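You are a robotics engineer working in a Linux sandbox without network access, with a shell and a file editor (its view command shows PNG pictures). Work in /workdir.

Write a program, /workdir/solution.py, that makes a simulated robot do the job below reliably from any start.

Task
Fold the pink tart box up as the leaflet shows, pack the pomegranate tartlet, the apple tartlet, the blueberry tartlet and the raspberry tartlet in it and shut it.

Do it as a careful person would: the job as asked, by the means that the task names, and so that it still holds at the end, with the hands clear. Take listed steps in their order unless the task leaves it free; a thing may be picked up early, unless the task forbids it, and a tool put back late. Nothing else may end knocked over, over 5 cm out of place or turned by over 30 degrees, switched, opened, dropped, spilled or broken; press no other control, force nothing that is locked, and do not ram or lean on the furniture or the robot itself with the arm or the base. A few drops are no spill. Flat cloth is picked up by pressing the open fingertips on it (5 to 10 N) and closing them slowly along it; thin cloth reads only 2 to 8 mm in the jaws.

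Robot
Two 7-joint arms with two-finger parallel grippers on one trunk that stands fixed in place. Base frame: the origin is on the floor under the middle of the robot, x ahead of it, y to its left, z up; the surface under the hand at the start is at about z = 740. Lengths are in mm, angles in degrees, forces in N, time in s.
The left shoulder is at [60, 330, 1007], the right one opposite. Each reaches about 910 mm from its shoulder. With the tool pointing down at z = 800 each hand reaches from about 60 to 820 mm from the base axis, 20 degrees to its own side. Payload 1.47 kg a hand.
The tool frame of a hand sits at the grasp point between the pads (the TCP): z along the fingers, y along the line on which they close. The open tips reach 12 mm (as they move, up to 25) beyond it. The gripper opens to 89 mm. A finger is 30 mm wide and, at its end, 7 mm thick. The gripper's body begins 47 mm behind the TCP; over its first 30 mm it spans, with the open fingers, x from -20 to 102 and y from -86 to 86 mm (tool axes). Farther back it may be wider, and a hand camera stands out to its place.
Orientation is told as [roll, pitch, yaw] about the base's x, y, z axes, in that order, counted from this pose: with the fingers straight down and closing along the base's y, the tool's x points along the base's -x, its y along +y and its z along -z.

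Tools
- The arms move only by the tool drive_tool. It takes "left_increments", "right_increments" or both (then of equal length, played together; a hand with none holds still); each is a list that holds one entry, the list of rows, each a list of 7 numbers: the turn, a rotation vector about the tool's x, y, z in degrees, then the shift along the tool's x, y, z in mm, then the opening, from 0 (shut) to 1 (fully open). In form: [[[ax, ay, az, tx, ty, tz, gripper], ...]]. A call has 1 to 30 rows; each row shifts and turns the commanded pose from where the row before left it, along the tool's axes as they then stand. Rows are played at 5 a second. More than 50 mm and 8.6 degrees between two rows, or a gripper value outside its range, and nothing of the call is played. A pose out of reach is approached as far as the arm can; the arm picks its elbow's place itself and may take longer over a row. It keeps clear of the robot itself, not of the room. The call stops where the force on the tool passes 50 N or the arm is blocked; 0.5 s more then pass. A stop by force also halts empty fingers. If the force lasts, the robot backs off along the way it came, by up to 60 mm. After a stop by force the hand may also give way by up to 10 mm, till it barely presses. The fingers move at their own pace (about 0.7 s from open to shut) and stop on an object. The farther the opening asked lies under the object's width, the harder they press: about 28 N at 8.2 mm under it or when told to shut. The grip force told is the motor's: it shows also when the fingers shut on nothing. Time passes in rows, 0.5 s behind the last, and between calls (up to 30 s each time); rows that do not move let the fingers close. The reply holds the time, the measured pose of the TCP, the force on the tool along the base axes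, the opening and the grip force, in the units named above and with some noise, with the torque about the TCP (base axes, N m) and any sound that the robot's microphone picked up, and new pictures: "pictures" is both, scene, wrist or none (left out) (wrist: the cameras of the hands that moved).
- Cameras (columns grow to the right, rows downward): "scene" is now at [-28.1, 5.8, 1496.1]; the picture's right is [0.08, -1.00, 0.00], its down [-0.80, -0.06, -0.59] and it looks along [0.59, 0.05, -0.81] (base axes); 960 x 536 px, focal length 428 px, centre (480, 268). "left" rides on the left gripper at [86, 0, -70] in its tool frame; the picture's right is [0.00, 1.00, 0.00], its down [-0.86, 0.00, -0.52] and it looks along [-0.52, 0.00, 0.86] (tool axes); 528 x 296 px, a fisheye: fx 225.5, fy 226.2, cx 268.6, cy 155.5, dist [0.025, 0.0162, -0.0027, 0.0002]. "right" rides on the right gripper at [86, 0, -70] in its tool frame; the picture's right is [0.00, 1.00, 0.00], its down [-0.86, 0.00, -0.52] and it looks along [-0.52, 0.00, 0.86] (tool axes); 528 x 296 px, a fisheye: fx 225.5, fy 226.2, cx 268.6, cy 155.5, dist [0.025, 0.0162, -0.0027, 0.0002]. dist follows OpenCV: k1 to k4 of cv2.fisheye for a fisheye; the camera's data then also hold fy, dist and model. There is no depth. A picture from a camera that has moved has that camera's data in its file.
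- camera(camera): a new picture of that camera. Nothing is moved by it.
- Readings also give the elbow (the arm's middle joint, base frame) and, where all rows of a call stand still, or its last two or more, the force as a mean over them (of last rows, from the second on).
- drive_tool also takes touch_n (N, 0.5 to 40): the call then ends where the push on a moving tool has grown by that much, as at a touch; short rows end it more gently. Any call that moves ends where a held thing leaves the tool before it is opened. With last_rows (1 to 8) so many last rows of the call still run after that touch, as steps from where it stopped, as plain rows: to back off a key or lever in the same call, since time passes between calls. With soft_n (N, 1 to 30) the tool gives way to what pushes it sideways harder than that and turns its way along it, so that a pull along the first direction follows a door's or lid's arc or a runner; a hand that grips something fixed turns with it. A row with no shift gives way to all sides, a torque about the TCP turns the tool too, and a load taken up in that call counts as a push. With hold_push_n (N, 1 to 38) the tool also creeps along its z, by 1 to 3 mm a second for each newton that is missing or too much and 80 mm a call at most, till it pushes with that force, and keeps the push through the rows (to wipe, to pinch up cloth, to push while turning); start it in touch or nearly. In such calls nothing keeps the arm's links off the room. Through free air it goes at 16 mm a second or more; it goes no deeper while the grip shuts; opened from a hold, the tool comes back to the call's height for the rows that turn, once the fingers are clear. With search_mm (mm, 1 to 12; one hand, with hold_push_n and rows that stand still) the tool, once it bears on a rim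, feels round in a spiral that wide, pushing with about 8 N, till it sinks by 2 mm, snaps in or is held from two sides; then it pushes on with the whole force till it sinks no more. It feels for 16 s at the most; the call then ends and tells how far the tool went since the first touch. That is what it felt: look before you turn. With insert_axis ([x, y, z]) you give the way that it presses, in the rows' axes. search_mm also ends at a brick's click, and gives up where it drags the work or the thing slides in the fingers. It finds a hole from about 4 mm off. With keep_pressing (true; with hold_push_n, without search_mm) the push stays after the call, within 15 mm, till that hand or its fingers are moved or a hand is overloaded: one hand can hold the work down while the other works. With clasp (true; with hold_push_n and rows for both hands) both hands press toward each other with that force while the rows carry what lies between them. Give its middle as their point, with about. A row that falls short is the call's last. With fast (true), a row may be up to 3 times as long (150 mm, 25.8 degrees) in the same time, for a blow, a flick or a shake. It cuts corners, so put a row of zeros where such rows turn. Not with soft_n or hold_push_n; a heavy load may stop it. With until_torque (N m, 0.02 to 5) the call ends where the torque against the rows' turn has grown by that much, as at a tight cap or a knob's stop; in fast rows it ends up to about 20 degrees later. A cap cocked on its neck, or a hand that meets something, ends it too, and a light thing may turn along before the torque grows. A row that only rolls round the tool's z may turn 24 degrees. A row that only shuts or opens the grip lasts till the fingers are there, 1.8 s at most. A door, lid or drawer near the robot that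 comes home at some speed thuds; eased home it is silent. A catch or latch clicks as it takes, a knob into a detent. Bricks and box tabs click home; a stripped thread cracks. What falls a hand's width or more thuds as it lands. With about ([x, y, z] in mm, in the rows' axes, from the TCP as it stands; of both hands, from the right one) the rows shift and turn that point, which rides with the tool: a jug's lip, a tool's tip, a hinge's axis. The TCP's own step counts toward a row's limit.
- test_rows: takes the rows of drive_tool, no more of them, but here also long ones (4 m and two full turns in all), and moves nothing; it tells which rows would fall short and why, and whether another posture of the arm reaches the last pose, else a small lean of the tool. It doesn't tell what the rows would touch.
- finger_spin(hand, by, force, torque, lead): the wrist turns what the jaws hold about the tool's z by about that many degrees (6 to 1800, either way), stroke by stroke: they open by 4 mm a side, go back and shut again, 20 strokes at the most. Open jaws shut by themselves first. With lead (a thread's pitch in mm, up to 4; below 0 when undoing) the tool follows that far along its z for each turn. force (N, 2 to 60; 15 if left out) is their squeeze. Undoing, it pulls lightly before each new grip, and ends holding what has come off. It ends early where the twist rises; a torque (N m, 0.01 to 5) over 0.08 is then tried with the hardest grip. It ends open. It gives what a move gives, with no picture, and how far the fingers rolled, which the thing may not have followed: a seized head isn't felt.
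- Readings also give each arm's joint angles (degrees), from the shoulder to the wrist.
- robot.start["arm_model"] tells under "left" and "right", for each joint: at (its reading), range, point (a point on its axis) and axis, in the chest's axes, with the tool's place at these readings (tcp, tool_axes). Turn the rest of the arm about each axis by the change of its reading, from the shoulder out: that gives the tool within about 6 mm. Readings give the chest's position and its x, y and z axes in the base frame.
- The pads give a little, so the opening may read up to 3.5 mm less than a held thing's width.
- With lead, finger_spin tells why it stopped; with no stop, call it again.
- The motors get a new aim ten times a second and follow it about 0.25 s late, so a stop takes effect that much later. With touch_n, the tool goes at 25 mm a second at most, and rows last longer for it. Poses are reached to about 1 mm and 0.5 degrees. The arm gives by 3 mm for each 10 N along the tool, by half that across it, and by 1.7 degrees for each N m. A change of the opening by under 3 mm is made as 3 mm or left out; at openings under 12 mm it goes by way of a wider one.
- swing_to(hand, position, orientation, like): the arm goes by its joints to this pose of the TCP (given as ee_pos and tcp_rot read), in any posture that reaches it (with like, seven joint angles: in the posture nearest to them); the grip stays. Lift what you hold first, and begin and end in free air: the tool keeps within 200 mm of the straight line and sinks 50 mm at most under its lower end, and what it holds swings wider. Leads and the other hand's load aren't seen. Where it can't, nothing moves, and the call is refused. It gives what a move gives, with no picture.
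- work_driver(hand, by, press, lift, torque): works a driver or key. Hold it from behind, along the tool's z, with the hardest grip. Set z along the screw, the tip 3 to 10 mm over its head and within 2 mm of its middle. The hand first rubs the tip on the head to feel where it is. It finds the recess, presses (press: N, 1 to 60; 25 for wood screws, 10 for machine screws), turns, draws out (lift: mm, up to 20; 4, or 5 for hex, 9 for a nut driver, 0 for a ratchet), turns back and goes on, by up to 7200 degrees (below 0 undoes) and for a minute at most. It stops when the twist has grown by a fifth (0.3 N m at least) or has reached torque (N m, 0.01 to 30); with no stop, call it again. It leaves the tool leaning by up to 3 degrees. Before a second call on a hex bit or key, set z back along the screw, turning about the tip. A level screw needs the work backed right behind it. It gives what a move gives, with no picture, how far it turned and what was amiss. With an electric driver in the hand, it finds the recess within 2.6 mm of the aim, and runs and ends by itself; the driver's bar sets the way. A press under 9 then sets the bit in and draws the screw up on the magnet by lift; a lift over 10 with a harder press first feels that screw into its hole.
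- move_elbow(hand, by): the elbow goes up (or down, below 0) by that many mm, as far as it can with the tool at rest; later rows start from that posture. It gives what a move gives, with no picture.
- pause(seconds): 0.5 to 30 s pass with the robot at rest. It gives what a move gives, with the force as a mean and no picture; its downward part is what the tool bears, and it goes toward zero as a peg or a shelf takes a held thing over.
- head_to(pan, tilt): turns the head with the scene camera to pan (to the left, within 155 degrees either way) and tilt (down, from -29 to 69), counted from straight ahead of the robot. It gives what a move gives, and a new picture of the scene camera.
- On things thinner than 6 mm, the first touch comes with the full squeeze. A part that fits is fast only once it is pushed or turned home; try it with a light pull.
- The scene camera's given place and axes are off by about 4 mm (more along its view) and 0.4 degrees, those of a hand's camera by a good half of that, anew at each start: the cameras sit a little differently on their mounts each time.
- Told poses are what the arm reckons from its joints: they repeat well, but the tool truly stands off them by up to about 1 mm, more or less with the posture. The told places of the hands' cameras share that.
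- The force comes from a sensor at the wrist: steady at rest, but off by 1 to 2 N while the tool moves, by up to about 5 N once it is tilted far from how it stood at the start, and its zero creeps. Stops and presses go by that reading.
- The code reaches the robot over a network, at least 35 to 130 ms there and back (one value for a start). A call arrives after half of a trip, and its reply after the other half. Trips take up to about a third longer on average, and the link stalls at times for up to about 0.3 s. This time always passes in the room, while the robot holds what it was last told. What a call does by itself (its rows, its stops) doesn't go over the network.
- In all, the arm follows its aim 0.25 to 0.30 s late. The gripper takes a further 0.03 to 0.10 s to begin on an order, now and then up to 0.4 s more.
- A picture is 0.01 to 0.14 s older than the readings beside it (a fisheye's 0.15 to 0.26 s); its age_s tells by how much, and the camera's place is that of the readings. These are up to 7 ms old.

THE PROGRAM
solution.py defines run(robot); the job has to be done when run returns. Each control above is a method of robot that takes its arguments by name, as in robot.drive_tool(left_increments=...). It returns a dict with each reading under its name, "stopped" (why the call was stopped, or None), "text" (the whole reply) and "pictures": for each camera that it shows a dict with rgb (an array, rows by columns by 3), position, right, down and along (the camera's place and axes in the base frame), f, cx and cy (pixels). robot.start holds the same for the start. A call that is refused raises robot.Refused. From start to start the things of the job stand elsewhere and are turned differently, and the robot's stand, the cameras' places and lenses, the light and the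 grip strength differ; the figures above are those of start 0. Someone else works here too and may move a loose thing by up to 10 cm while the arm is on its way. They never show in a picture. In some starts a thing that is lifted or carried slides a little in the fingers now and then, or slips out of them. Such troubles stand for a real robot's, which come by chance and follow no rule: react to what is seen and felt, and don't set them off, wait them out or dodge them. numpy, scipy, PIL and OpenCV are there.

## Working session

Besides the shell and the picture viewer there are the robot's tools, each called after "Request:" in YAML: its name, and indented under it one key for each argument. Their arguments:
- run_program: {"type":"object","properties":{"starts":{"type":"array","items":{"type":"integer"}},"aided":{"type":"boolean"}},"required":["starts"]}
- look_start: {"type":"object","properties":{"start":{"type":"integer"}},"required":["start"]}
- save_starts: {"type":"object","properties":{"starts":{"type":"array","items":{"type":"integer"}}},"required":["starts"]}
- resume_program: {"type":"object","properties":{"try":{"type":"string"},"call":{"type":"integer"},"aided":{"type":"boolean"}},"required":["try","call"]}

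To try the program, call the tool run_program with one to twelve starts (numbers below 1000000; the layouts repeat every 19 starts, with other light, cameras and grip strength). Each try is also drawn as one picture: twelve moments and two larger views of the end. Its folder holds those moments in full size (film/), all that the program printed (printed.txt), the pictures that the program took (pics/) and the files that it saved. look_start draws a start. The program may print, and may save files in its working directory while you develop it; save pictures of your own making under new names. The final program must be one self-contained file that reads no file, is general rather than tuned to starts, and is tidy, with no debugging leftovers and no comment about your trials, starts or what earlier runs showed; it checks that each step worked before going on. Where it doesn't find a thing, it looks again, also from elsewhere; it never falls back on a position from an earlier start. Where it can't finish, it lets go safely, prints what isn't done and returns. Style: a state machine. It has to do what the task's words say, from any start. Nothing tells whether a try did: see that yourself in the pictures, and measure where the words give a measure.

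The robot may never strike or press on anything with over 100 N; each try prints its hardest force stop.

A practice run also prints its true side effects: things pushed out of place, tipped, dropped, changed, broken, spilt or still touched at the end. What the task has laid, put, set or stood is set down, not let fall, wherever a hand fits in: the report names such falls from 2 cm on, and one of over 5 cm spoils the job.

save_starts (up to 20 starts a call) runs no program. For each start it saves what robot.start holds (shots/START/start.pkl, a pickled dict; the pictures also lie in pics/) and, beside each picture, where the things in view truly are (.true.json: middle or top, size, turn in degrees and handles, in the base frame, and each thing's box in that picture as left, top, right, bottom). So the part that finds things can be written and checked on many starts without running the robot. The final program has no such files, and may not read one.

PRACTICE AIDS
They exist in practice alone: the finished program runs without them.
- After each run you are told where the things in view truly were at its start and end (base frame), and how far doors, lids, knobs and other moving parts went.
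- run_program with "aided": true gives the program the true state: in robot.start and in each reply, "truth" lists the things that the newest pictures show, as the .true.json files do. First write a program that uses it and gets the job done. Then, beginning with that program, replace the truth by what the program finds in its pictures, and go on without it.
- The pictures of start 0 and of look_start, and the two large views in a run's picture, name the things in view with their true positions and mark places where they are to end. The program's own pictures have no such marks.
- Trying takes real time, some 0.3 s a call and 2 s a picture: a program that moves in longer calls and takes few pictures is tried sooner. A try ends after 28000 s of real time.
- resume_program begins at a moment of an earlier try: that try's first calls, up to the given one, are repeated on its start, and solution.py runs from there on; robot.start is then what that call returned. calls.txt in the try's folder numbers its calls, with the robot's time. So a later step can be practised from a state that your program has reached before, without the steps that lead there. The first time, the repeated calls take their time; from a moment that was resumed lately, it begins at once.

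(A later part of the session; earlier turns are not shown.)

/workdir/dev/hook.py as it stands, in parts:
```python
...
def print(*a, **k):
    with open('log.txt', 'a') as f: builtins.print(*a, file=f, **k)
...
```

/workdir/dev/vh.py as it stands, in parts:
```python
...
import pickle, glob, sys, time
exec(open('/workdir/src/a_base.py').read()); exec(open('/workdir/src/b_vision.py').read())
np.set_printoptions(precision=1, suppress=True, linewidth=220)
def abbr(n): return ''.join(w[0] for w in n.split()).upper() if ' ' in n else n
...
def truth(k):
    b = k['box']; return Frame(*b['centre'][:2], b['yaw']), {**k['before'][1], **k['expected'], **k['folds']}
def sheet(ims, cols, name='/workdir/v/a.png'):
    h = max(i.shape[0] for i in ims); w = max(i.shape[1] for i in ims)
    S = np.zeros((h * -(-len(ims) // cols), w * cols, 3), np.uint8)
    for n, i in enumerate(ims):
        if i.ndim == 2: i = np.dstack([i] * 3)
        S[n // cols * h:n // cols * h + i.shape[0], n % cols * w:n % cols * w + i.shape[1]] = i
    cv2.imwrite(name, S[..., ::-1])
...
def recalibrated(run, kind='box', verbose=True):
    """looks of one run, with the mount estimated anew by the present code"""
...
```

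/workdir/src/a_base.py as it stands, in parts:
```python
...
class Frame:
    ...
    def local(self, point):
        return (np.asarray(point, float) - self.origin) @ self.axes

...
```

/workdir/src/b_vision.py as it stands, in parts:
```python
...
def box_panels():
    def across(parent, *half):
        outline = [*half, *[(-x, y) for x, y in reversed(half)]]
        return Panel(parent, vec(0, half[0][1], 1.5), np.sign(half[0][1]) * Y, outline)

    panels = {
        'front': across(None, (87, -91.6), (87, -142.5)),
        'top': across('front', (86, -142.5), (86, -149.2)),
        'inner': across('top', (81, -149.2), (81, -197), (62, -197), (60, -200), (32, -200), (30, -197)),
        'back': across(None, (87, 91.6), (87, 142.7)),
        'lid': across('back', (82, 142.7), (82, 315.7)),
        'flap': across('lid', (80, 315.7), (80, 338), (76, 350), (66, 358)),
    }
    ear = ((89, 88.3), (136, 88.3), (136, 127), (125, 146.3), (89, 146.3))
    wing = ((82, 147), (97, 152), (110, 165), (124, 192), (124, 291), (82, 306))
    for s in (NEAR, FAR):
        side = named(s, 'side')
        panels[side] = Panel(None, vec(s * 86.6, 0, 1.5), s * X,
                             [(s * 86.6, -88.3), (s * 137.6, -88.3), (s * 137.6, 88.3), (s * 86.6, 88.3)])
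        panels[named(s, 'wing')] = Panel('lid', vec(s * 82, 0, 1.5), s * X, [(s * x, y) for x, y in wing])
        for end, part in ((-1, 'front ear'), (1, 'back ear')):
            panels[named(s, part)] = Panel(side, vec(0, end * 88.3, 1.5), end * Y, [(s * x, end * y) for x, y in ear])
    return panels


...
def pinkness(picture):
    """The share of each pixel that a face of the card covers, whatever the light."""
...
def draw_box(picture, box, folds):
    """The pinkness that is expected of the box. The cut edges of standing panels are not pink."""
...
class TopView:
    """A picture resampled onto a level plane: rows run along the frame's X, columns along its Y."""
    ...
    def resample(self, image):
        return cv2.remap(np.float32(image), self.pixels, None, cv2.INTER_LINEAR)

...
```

View /workdir/v/a.png

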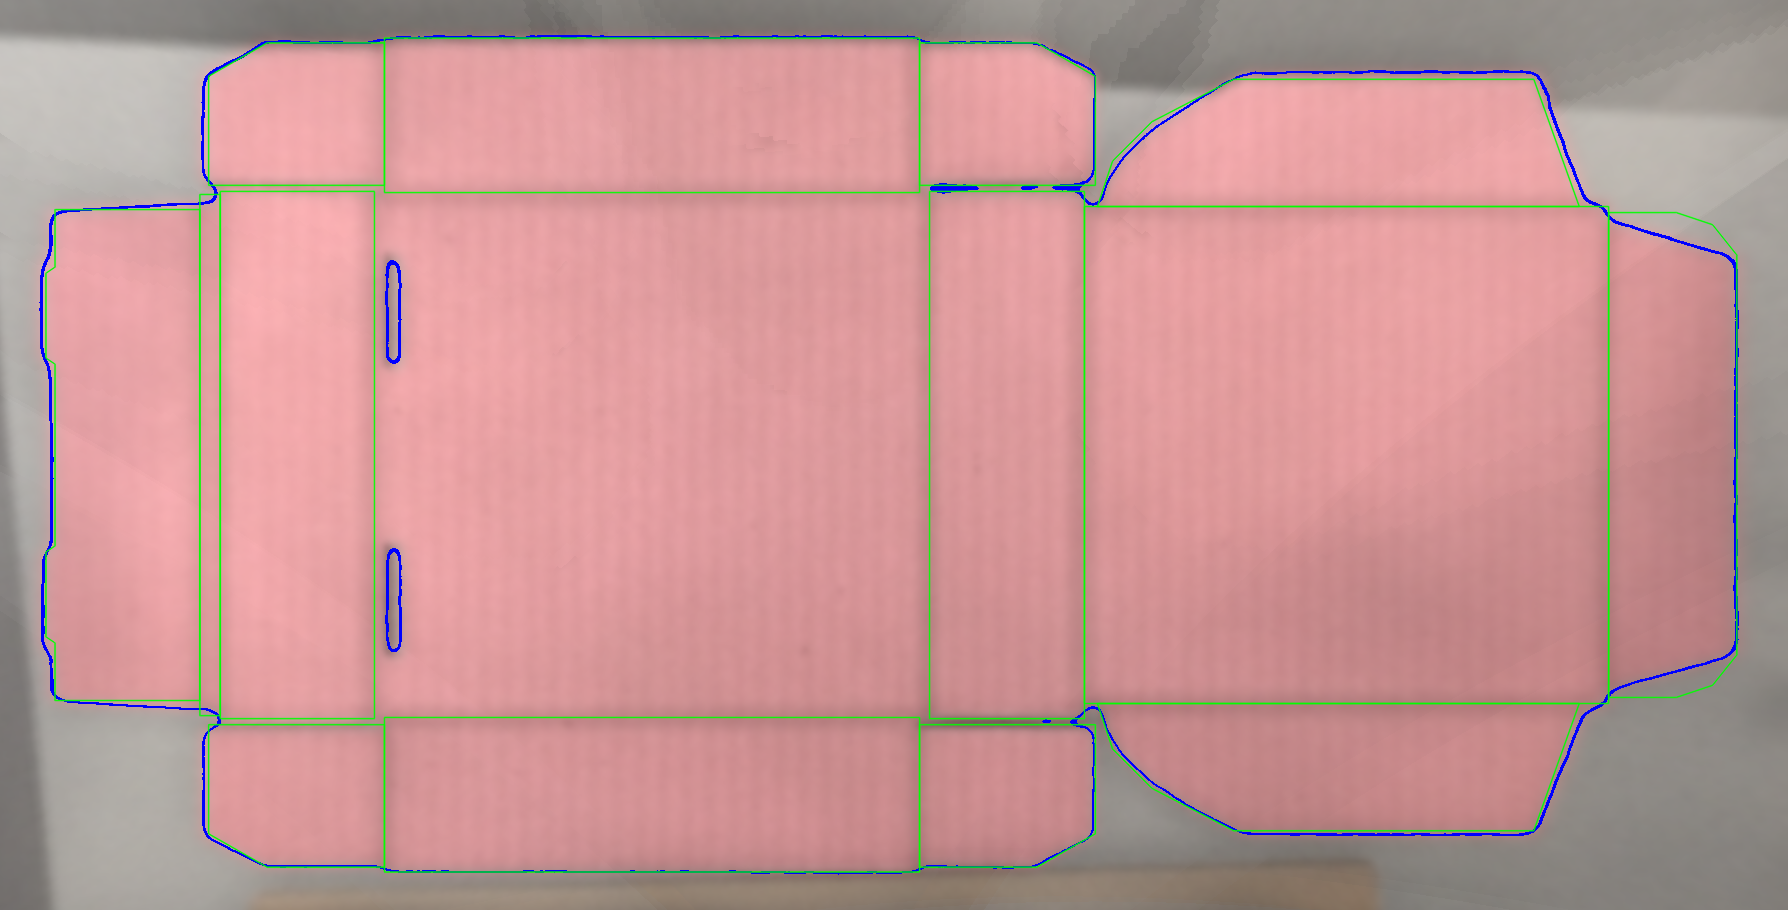

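```bash
cd /workdir; python3 - <<'E'
s = open('src/b_vision.py').read()
s = s.replace("(81, -149.2), (81, -197), (62, -197), (60, -200), (32, -200), (30, -197))", "(83.5, -149.2), (80.5, -197.3), (65, -197.3), (60, -200.3), (34, -200.3), (29, -197.3))")
s = s.replace("across('lid', (80, 315.7), (80, 338), (76, 350), (66, 358))", "across('lid', (78, 315.7), (65, 358))")
s = s.replace("(136, 127), (125, 146.3), (89, 146.3))", "(136, 127), (125, 146.6), (89, 146.6))")
s = s.replace("((82, 147), (97, 152), (110, 165), (124, 192), (124, 291), (82, 306))", "((82, 148), (96, 153), (109, 166), (125.3, 194), (125.3, 292.5), (82, 308.5))")
open('src/b_vision.py','w').write(s)
E
cat > /tmp/t.py <<'E'
exec(open('/workdir/dev/vh.py').read())
ims=[]
for run, cs in (('029_start24', (45, 50, 81)), ('029_start26', (50, 86, 127))):
    K = {k['call']: k for k in recalibrated(run)}
    for c in cs:
        k = K[c]; p = k['p']; box, folds = truth(k); print(c, {abbr(n): v for n, v in k['folds'].items() if n in ('front','top','inner')}, box.local(p['position']))
        v = TopView(p, box, (-150, -225), (150, -25), 0.45, height=3)
        im = np.uint8(np.clip(v.rgb * 200 / np.percentile(v.rgb[...,0], 90), 0, 255)); pk = v.resample(pinkness(p)); d = v.resample(draw_box(p, box, folds))
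        im[(pk > .4) & (pk < .6)] = (0, 0, 255); im[(d > .35) & (d < .65)] = (0, 255, 0); ims.append(im)
sheet(ims, 3)
E
python3 /tmp/t.py
```

```text
029_start24 right old [3.92, 4.79, 4.17, 0.44, -0.01, -0.02] new [3.27, 1.65, 3.63, -0.11, 0.08, -0.03]
029_start24 left old [-2.86, 3.64, -1.49, 0.77, -0.12, -0.05] new [-3.03, -0.1, -1.87, 0.11, -0.15, -0.04]
45 {'front': 0.0, 'top': 0.0, 'inner': 0.0} [ 81.6  59.4 281.7]
50 {'front': 0.0, 'top': 0.0, 'inner': 0.0} [  74.4 -178.1  257.7]
81 {'front': 0.0, 'top': -0.0, 'inner': -0.0} [  73.9 -177.2  258.2]
029_start26 right old [1.27, -2.77, -0.13, -0.06, -0.15, -0.04] new [0.1, -0.95, 0.27, -0.01, -0.01, -0.03]
029_start26 left old [0.46, -2.28, -2.29, -0.21, -0.15, -0.06] new [-0.33, 0.39, -1.44, -0.04, -0.05, -0.03]
50 {'front': -0.0, 'top': 0.0, 'inner': 0.0} [  53.1 -172.2  259.7]
86 {'front': 0.0, 'top': -0.0, 'inner': -0.0} [  31.  -171.3  260. ]
127 {'top': -0.0, 'inner': -0.0} [  32.8 -170.1  259.9]
```

View /workdir/v/a.png

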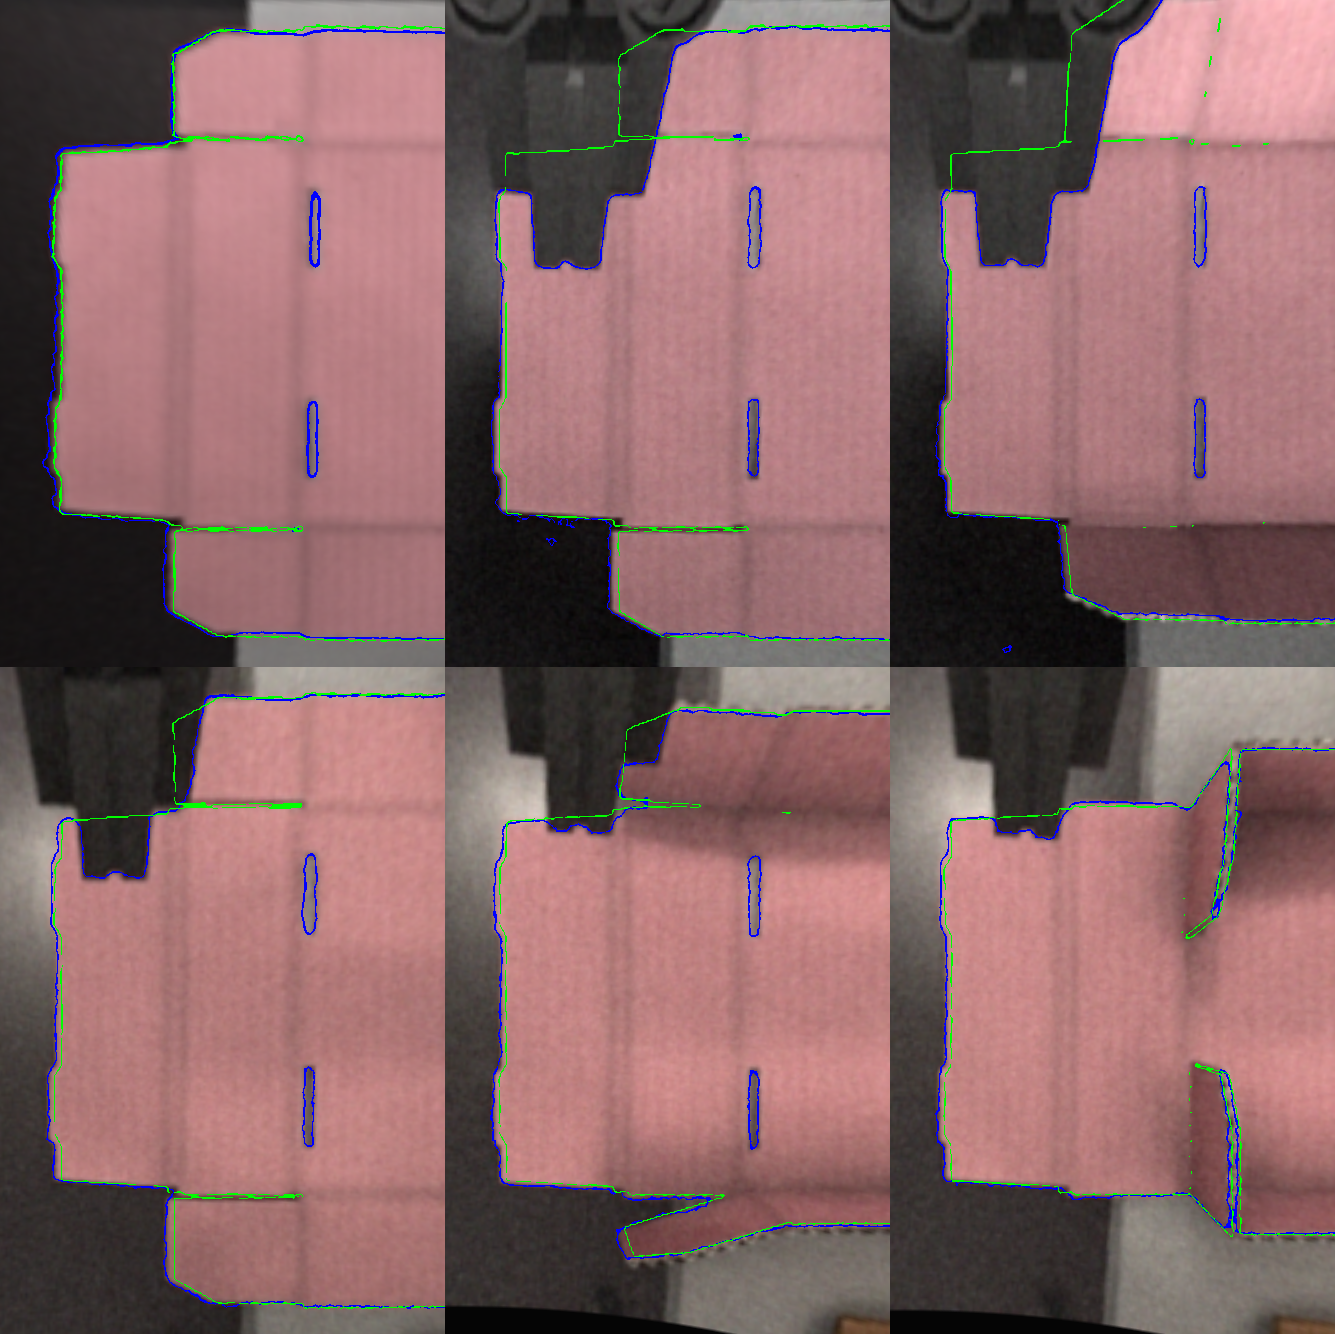

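```bash
cd /workdir; grep -n '' runs/029_start26/log.txt | sed -n '160,260p' | sed 's/  */ /g; s/the commanded pose is now the measured one//; s/j\[[^]]*\]//' | cut -c1-250 | grep -v 'L \[' | tail -75; echo; sed -n '/== roll_front/,/== raise_back/p' runs/029_start24/log.txt | cut -c1-150
```

```text
160: box [ 401.3 -290.5] 4.4 err [ 3.3 -3.5] -0.6 tilt 0 front=51/49 top=43/53! inner=24/14! back=6/0
161:== roll_front t310 #135
162: #136 t315 drive R [ 0.3 -56.7 70.3] F[ 0.1 -2.2 0. ] o88.8/0.4
163: #137 t320 drive R [ 1.4 -76.7 23.4] F[ 1.2 -0.4 0.3] o26.1/2.9  stopped in row 18 (right hand): the held thing left the tool; 
164:roll_front: stopped in row 18 (right hand): the held thing left the tool; 
165:== recover t320 #137
166: #138 t321 drive R [ 1.4 -77.2 24. ] F[0.8 2. 1.9] o37.2/1.1
167: #139 t322 drive R [ 0.7 -78. 78.9] F[-0.3 0.1 0.6] o36.9/0.1
168: #140 t323 drive R [ 1.3 -78.9 110.2] F[-0.2 0.4 0.3] o36.9/0.0
174: #146 t334 drive R [ 2.1 -78.7 250.4] F[-0.5 0.3 0.1] o36.9/0.1
175: #147 t335 drive R [-24.1 -56.2 236.4] F[-0.3 0.2 0.4] o0.0/22.7
176: box [ 396.8 -284.3] 4.6 err [ 1.8 -1.3] -0.4 tilt 0 front=55/51 top=28/56! inner=50/24! back=5 lid=-6 flap=-1 NS=91 NW=-1 NFE=89/88 NBE=88 FS=90 FW=-2 FFE=89 FBE=87
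177:== roll_front t335 #148
178: #149 t340 drive R [ 19.8 -258.7 169.9] F[-0.3 0.2 0.2] o0.0/22.9
180: box [ 398.8 -289.4] 4.8 err [ 3.8 -6.4] -0.2 tilt 0 OVERRIDE
184: #155 t353 drive R [ -28.7 -164.5 146.7] F[-0.3 0.2 0.2] o0.0/22.3
185: box [ 398.1 -288.5] 4.4 err [ 3.1 -4.5] -0.6 tilt 0 OVERRIDE
186: #157 t357 drive R [ -0.5 -57.8 69.3] F[-0.9 -5.3 -1.5] o88.8/0.9
187: #158 t361 drive R [ 1.6 -79.4 24.9] F[-0.1 -6.4 8.5] o26.4/4.9
188: #159 t362 drive R [ 1.8 -79.9 17. ] F[-0. -1.6 6.4] o25.5/2.9
189: #160 t364 drive R [ 0.1 -82.2 17.3] F[ 1.5 -1.6 0.2] o22.5/12.7  stopped in row 2 (right hand): the held thing left the tool; 
190:roll_front: stopped in row 2 (right hand): the held thing left the tool; 
191:== recover t364 #160
192: #161 t365 drive R [ -0.1 -81.5 18.3] F[0.9 2.7 0.7] o30.0/1.1
193: #162 t367 drive R [ -0.1 -81.8 72.8] F[-0.3 0.5 0.2] o29.7/0.0
194: #163 t368 drive R [ -0.2 -81.7 109.7] F[-0.4 0.2 0. ] o29.7/0.0
200: #169 t378 drive R [ 0.2 -81.7 250.3] F[-0.2 0.2 0.3] o29.7/0.1
201: #170 t379 drive R [-19. -57.2 237. ] F[-0.4 0.2 0.4] o0.0/22.6
202: box [ 395.9 -281.9] 4.4 err [0.9 0.1] 0.4 tilt 0 front=48/52 top=75/57! inner=16/30! back=6 lid=-7 flap=-0 NS=93 NW=-3 NFE=47/88! NBE=89 FS=88 FW=1 FFE=91 FBE=90
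203:== roll_front t379 #171
204: #172 t384 drive R [ 20.2 -259.6 171.1] F[-0.3 0.1 0.2] o0.0/22.5
206: box [ 396.1 -281.1] 4.4 err [1.1 0.9] 0.4 tilt 0
210: #178 t397 drive R [ -28.7 -166.9 147.3] F[-0.2 0.5 0.2] o0.0/22.9
211: box [ 396.1 -280.9] 4.7 err [1.1 2.1] 0.7 tilt 0
212: #180 t402 drive R [ -0.3 -60.3 69.6] F[-1.1 -6.4 -1.7] o88.8/0.2
213: #181 t406 drive R [ 2.4 -81.3 24.5] F[-1.1 -7.6 8.4] o26.7/6.0
214: #182 t407 drive R [ 2. -82. 17.4] F[ 0.1 -3.3 5.9] o26.1/2.9
215: #183 t408 drive R [ 1.4 -84.5 17.4] F[ 4.5 -1.7 -4.3] o22.5/14.1
216: #184 t409 drive R [ 0.7 -85.6 19.5] F[ 4.1 2.3 -5. ] o20.7/22.7
217: #185 t411 drive R [ -0.1 -87.3 20.8] F[ 2.9 1.4 -4.3] o17.7/23.3
218: #186 t412 drive R [ -0.2 -87.7 20.7] F[ 2.7 0.7 -4.2] o17.1/21.4
219: #187 t413 drive R [ -0.2 -88.5 18.1] F[ 1.4 0.5 -0.6] o16.5/20.9
220:roll_front: the front wall has not closed up
221:== recover t413 #187
222: #188 t415 drive R [ -0.9 -88.3 17.7] F[0.1 3.6 0.6] o18.0/6.6
223: #189 t416 drive R [ -0.9 -88.4 32.1] F[-2.1 1. 5.8] o15.9/3.2  stopped in row 3 (left hand): the force on the tool passed its limit at 50 N (the readings are from after the stop); 
224:recovering: stopped in row 3 (left hand): the force on the tool passed its limit at 50 N (the readings are from after the stop); 
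225: #190 t417 drive R [ -1.9 -88.3 30.5] F[0.1 1.3 1.7] o26.7/0.1
226: #191 t418 drive R [ -1.7 -88.6 85.1] F[-0.6 0.4 -0.1] o26.7/0.0
227: #192 t420 drive R [ -1.5 -88.2 110.2] F[-0.3 0.3 0.1] o26.7/0.0
232: #197 t429 drive R [ -0.5 -87.8 250.4] F[-0.5 0.3 0.2] o26.7/0.1
233: #198 t431 drive R [-19.8 -57.1 236. ] F[-0.3 0.5 0.1] o0.0/22.8
234: box [ 396.9 -286.8] 4.1 err [1.9 0.2] 0.1 tilt 0 front=51/52 top=35/57! inner=97/49! back=8 lid=-9 flap=-6 NS=92 NW=-7 NFE=86/88 NBE=89 FS=90 FW=-5 FFE=89 FBE=89
235:== roll_front t431 #199
236: #200 t436 drive R [ 19.1 -259.2 169.5] F[-0.3 0.1 0.3] o0.0/22.6
238: box [ 398. -287.5] 4.2 err [ 3. -0.5] 0.2 tilt 0 back=8/-0
242: #206 t447 drive R [ -29.2 -166.4 146.7] F[-0.3 0.2 0.3] o0.0/22.3
243: box [ 397.8 -287.8] 4.2 err [1.8 0.2] 0.2 tilt 0 back=8/0
244: #208 t452 drive R [ -0.4 -58. 69. ] F[-0.7 -2.7 0.1] o88.8/0.3
245: #209 t457 drive R [ -0.1 -80.1 20.8] F[ 0.8 -1.8 1.7] o25.2/2.6  stopped in row 18 (right hand): the held thing left the tool; 
246:roll_front: stopped in row 18 (right hand): the held thing left the tool; 
247:== recover t457 #209
248: #210 t458 drive R [ -0.6 -79.7 22. ] F[-1.4 1.8 0.9] o37.2/1.1
249: #211 t459 drive R [ -0.1 -80.9 77. ] F[-0.4 0.4 0.4] o36.9/0.1
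250: #212 t460 drive R [ -0.1 -81.3 109.9] F[-0.4 0.2 0.5] o36.9/0.0
256: #218 t471 drive R [ 0.1 -81.2 250.1] F[-0.4 0.4 0.5] o36.9/0.2
257: #219 t472 drive R [-20.6 -57.6 236.4] F[-0.5 0.5 0.4] o0.0/22.6
258: box [ 395.7 -284.9] 3.8 err [ 1.7 -0.9] -0.2 tilt 0 front=53/52 top=36/57! inner=93/49! back=5 lid=-4 flap=-11 NS=91 NW=-6 NFE=87/88 NBE=88 FS=89 FW=-14 FFE=88 FBE=86
259:== finish t472 #220
260: #221 t477 drive R [ 62.5 -168.8 260. ] F[-0.3 0.2 0.3] o0.0/22.9

== roll_front t290 #134
  #135 t295 drive R [  0.6 -58.2  69.9] F[-0.8 -5.6  1.1] o88.8/0.8
  #136 t300 drive R [  1.6 -79.3  21.7] F[-0.2 -5.1  7.8] o26.9/4.6
  #137 t301 drive R [  1.2 -80.4  15.3] F[ 0.8 -1.2  5.7] o24.8/3.0
  #138 t302 drive R [ -0.1 -82.3  16.8] F[ 4.3  3.9 -0.4] o22.7/12.7
  #139 t304 drive R [ -0.5 -84.4  19.5] F[ 3.8  5.7 -0.4] o19.2/14.8
  #140 t305 drive R [ -0.7 -87.1  21. ] F[ 3.4  4.2 -0.6] o13.6/16.1
  #141 t306 drive R [ -1.1 -89.4  19.9] F[ 3.3  1.8 -0.8] o9.6/19.6
  #142 t308 drive R [ -1.2 -89.4  17.3] F[-0.8 -4.2  3.8] o9.6/19.0
  #143 t309 drive L [-3.2 56.2 64.8] F[-0.  -0.9 -0.5] o0.0/23.0
  #144 t310 drive L [-3.7 56.2 74.5] F[ 0.5 -1.  -0.2] o0.0/22.6
  #145 t312 drive L [ 20.9 259.5 171.1] F[ 0.8 -0.9 -0.3] o0.0/23.6
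  #146 t313 drive R [ -0.2 -89.3  18. ] F[ 0.2 -0.4  0.1] o9.1/20.7
== lock_front t313 #146
  #147 t315 drive R [ -0.3 -89.3  19. ] F[ 0.1 -0.5  0. ] o40.3/0.1
  #148 t316 drive R [  0.4 -88.6  94.4] F[-0.1  0.   0.5] o40.3/0.0
  #149 t318 drive R [  20.2 -259.4  171.4] F[0.2 0.  0.2] o0.0/19.9
  #150 t321 drive R [ -0.9 -88.8  75. ] F[0.3 0.  0.3] o0.0/20.2
  #151 t322 drive R [ -0.9 -89.6  57.7] F[ 0.1  0.  -0.2] o0.0/20.8
  #152 t324 drive R [ -1.1 -88.1  53.3] F[-5.4 -1.8 27.2] o0.0/21.6 j[-76, 14, 108, 150, -23, 37, 51] heard: click, click
  #153 t326 drive R [ -4.2 -91.6  93.9] F[ 0.2 -0.1  0.2] o0.0/19.7
  #154 t327 drive R [ 20.1 -59.6 146.5] F[ 0.4 -0.1  0.4] o0.0/20.2
   box [361.6 -43.2] 0.4 err [ 1.6 -1.2] 0.4 tilt 0 front=88/89
== raise_back t327 #155
```

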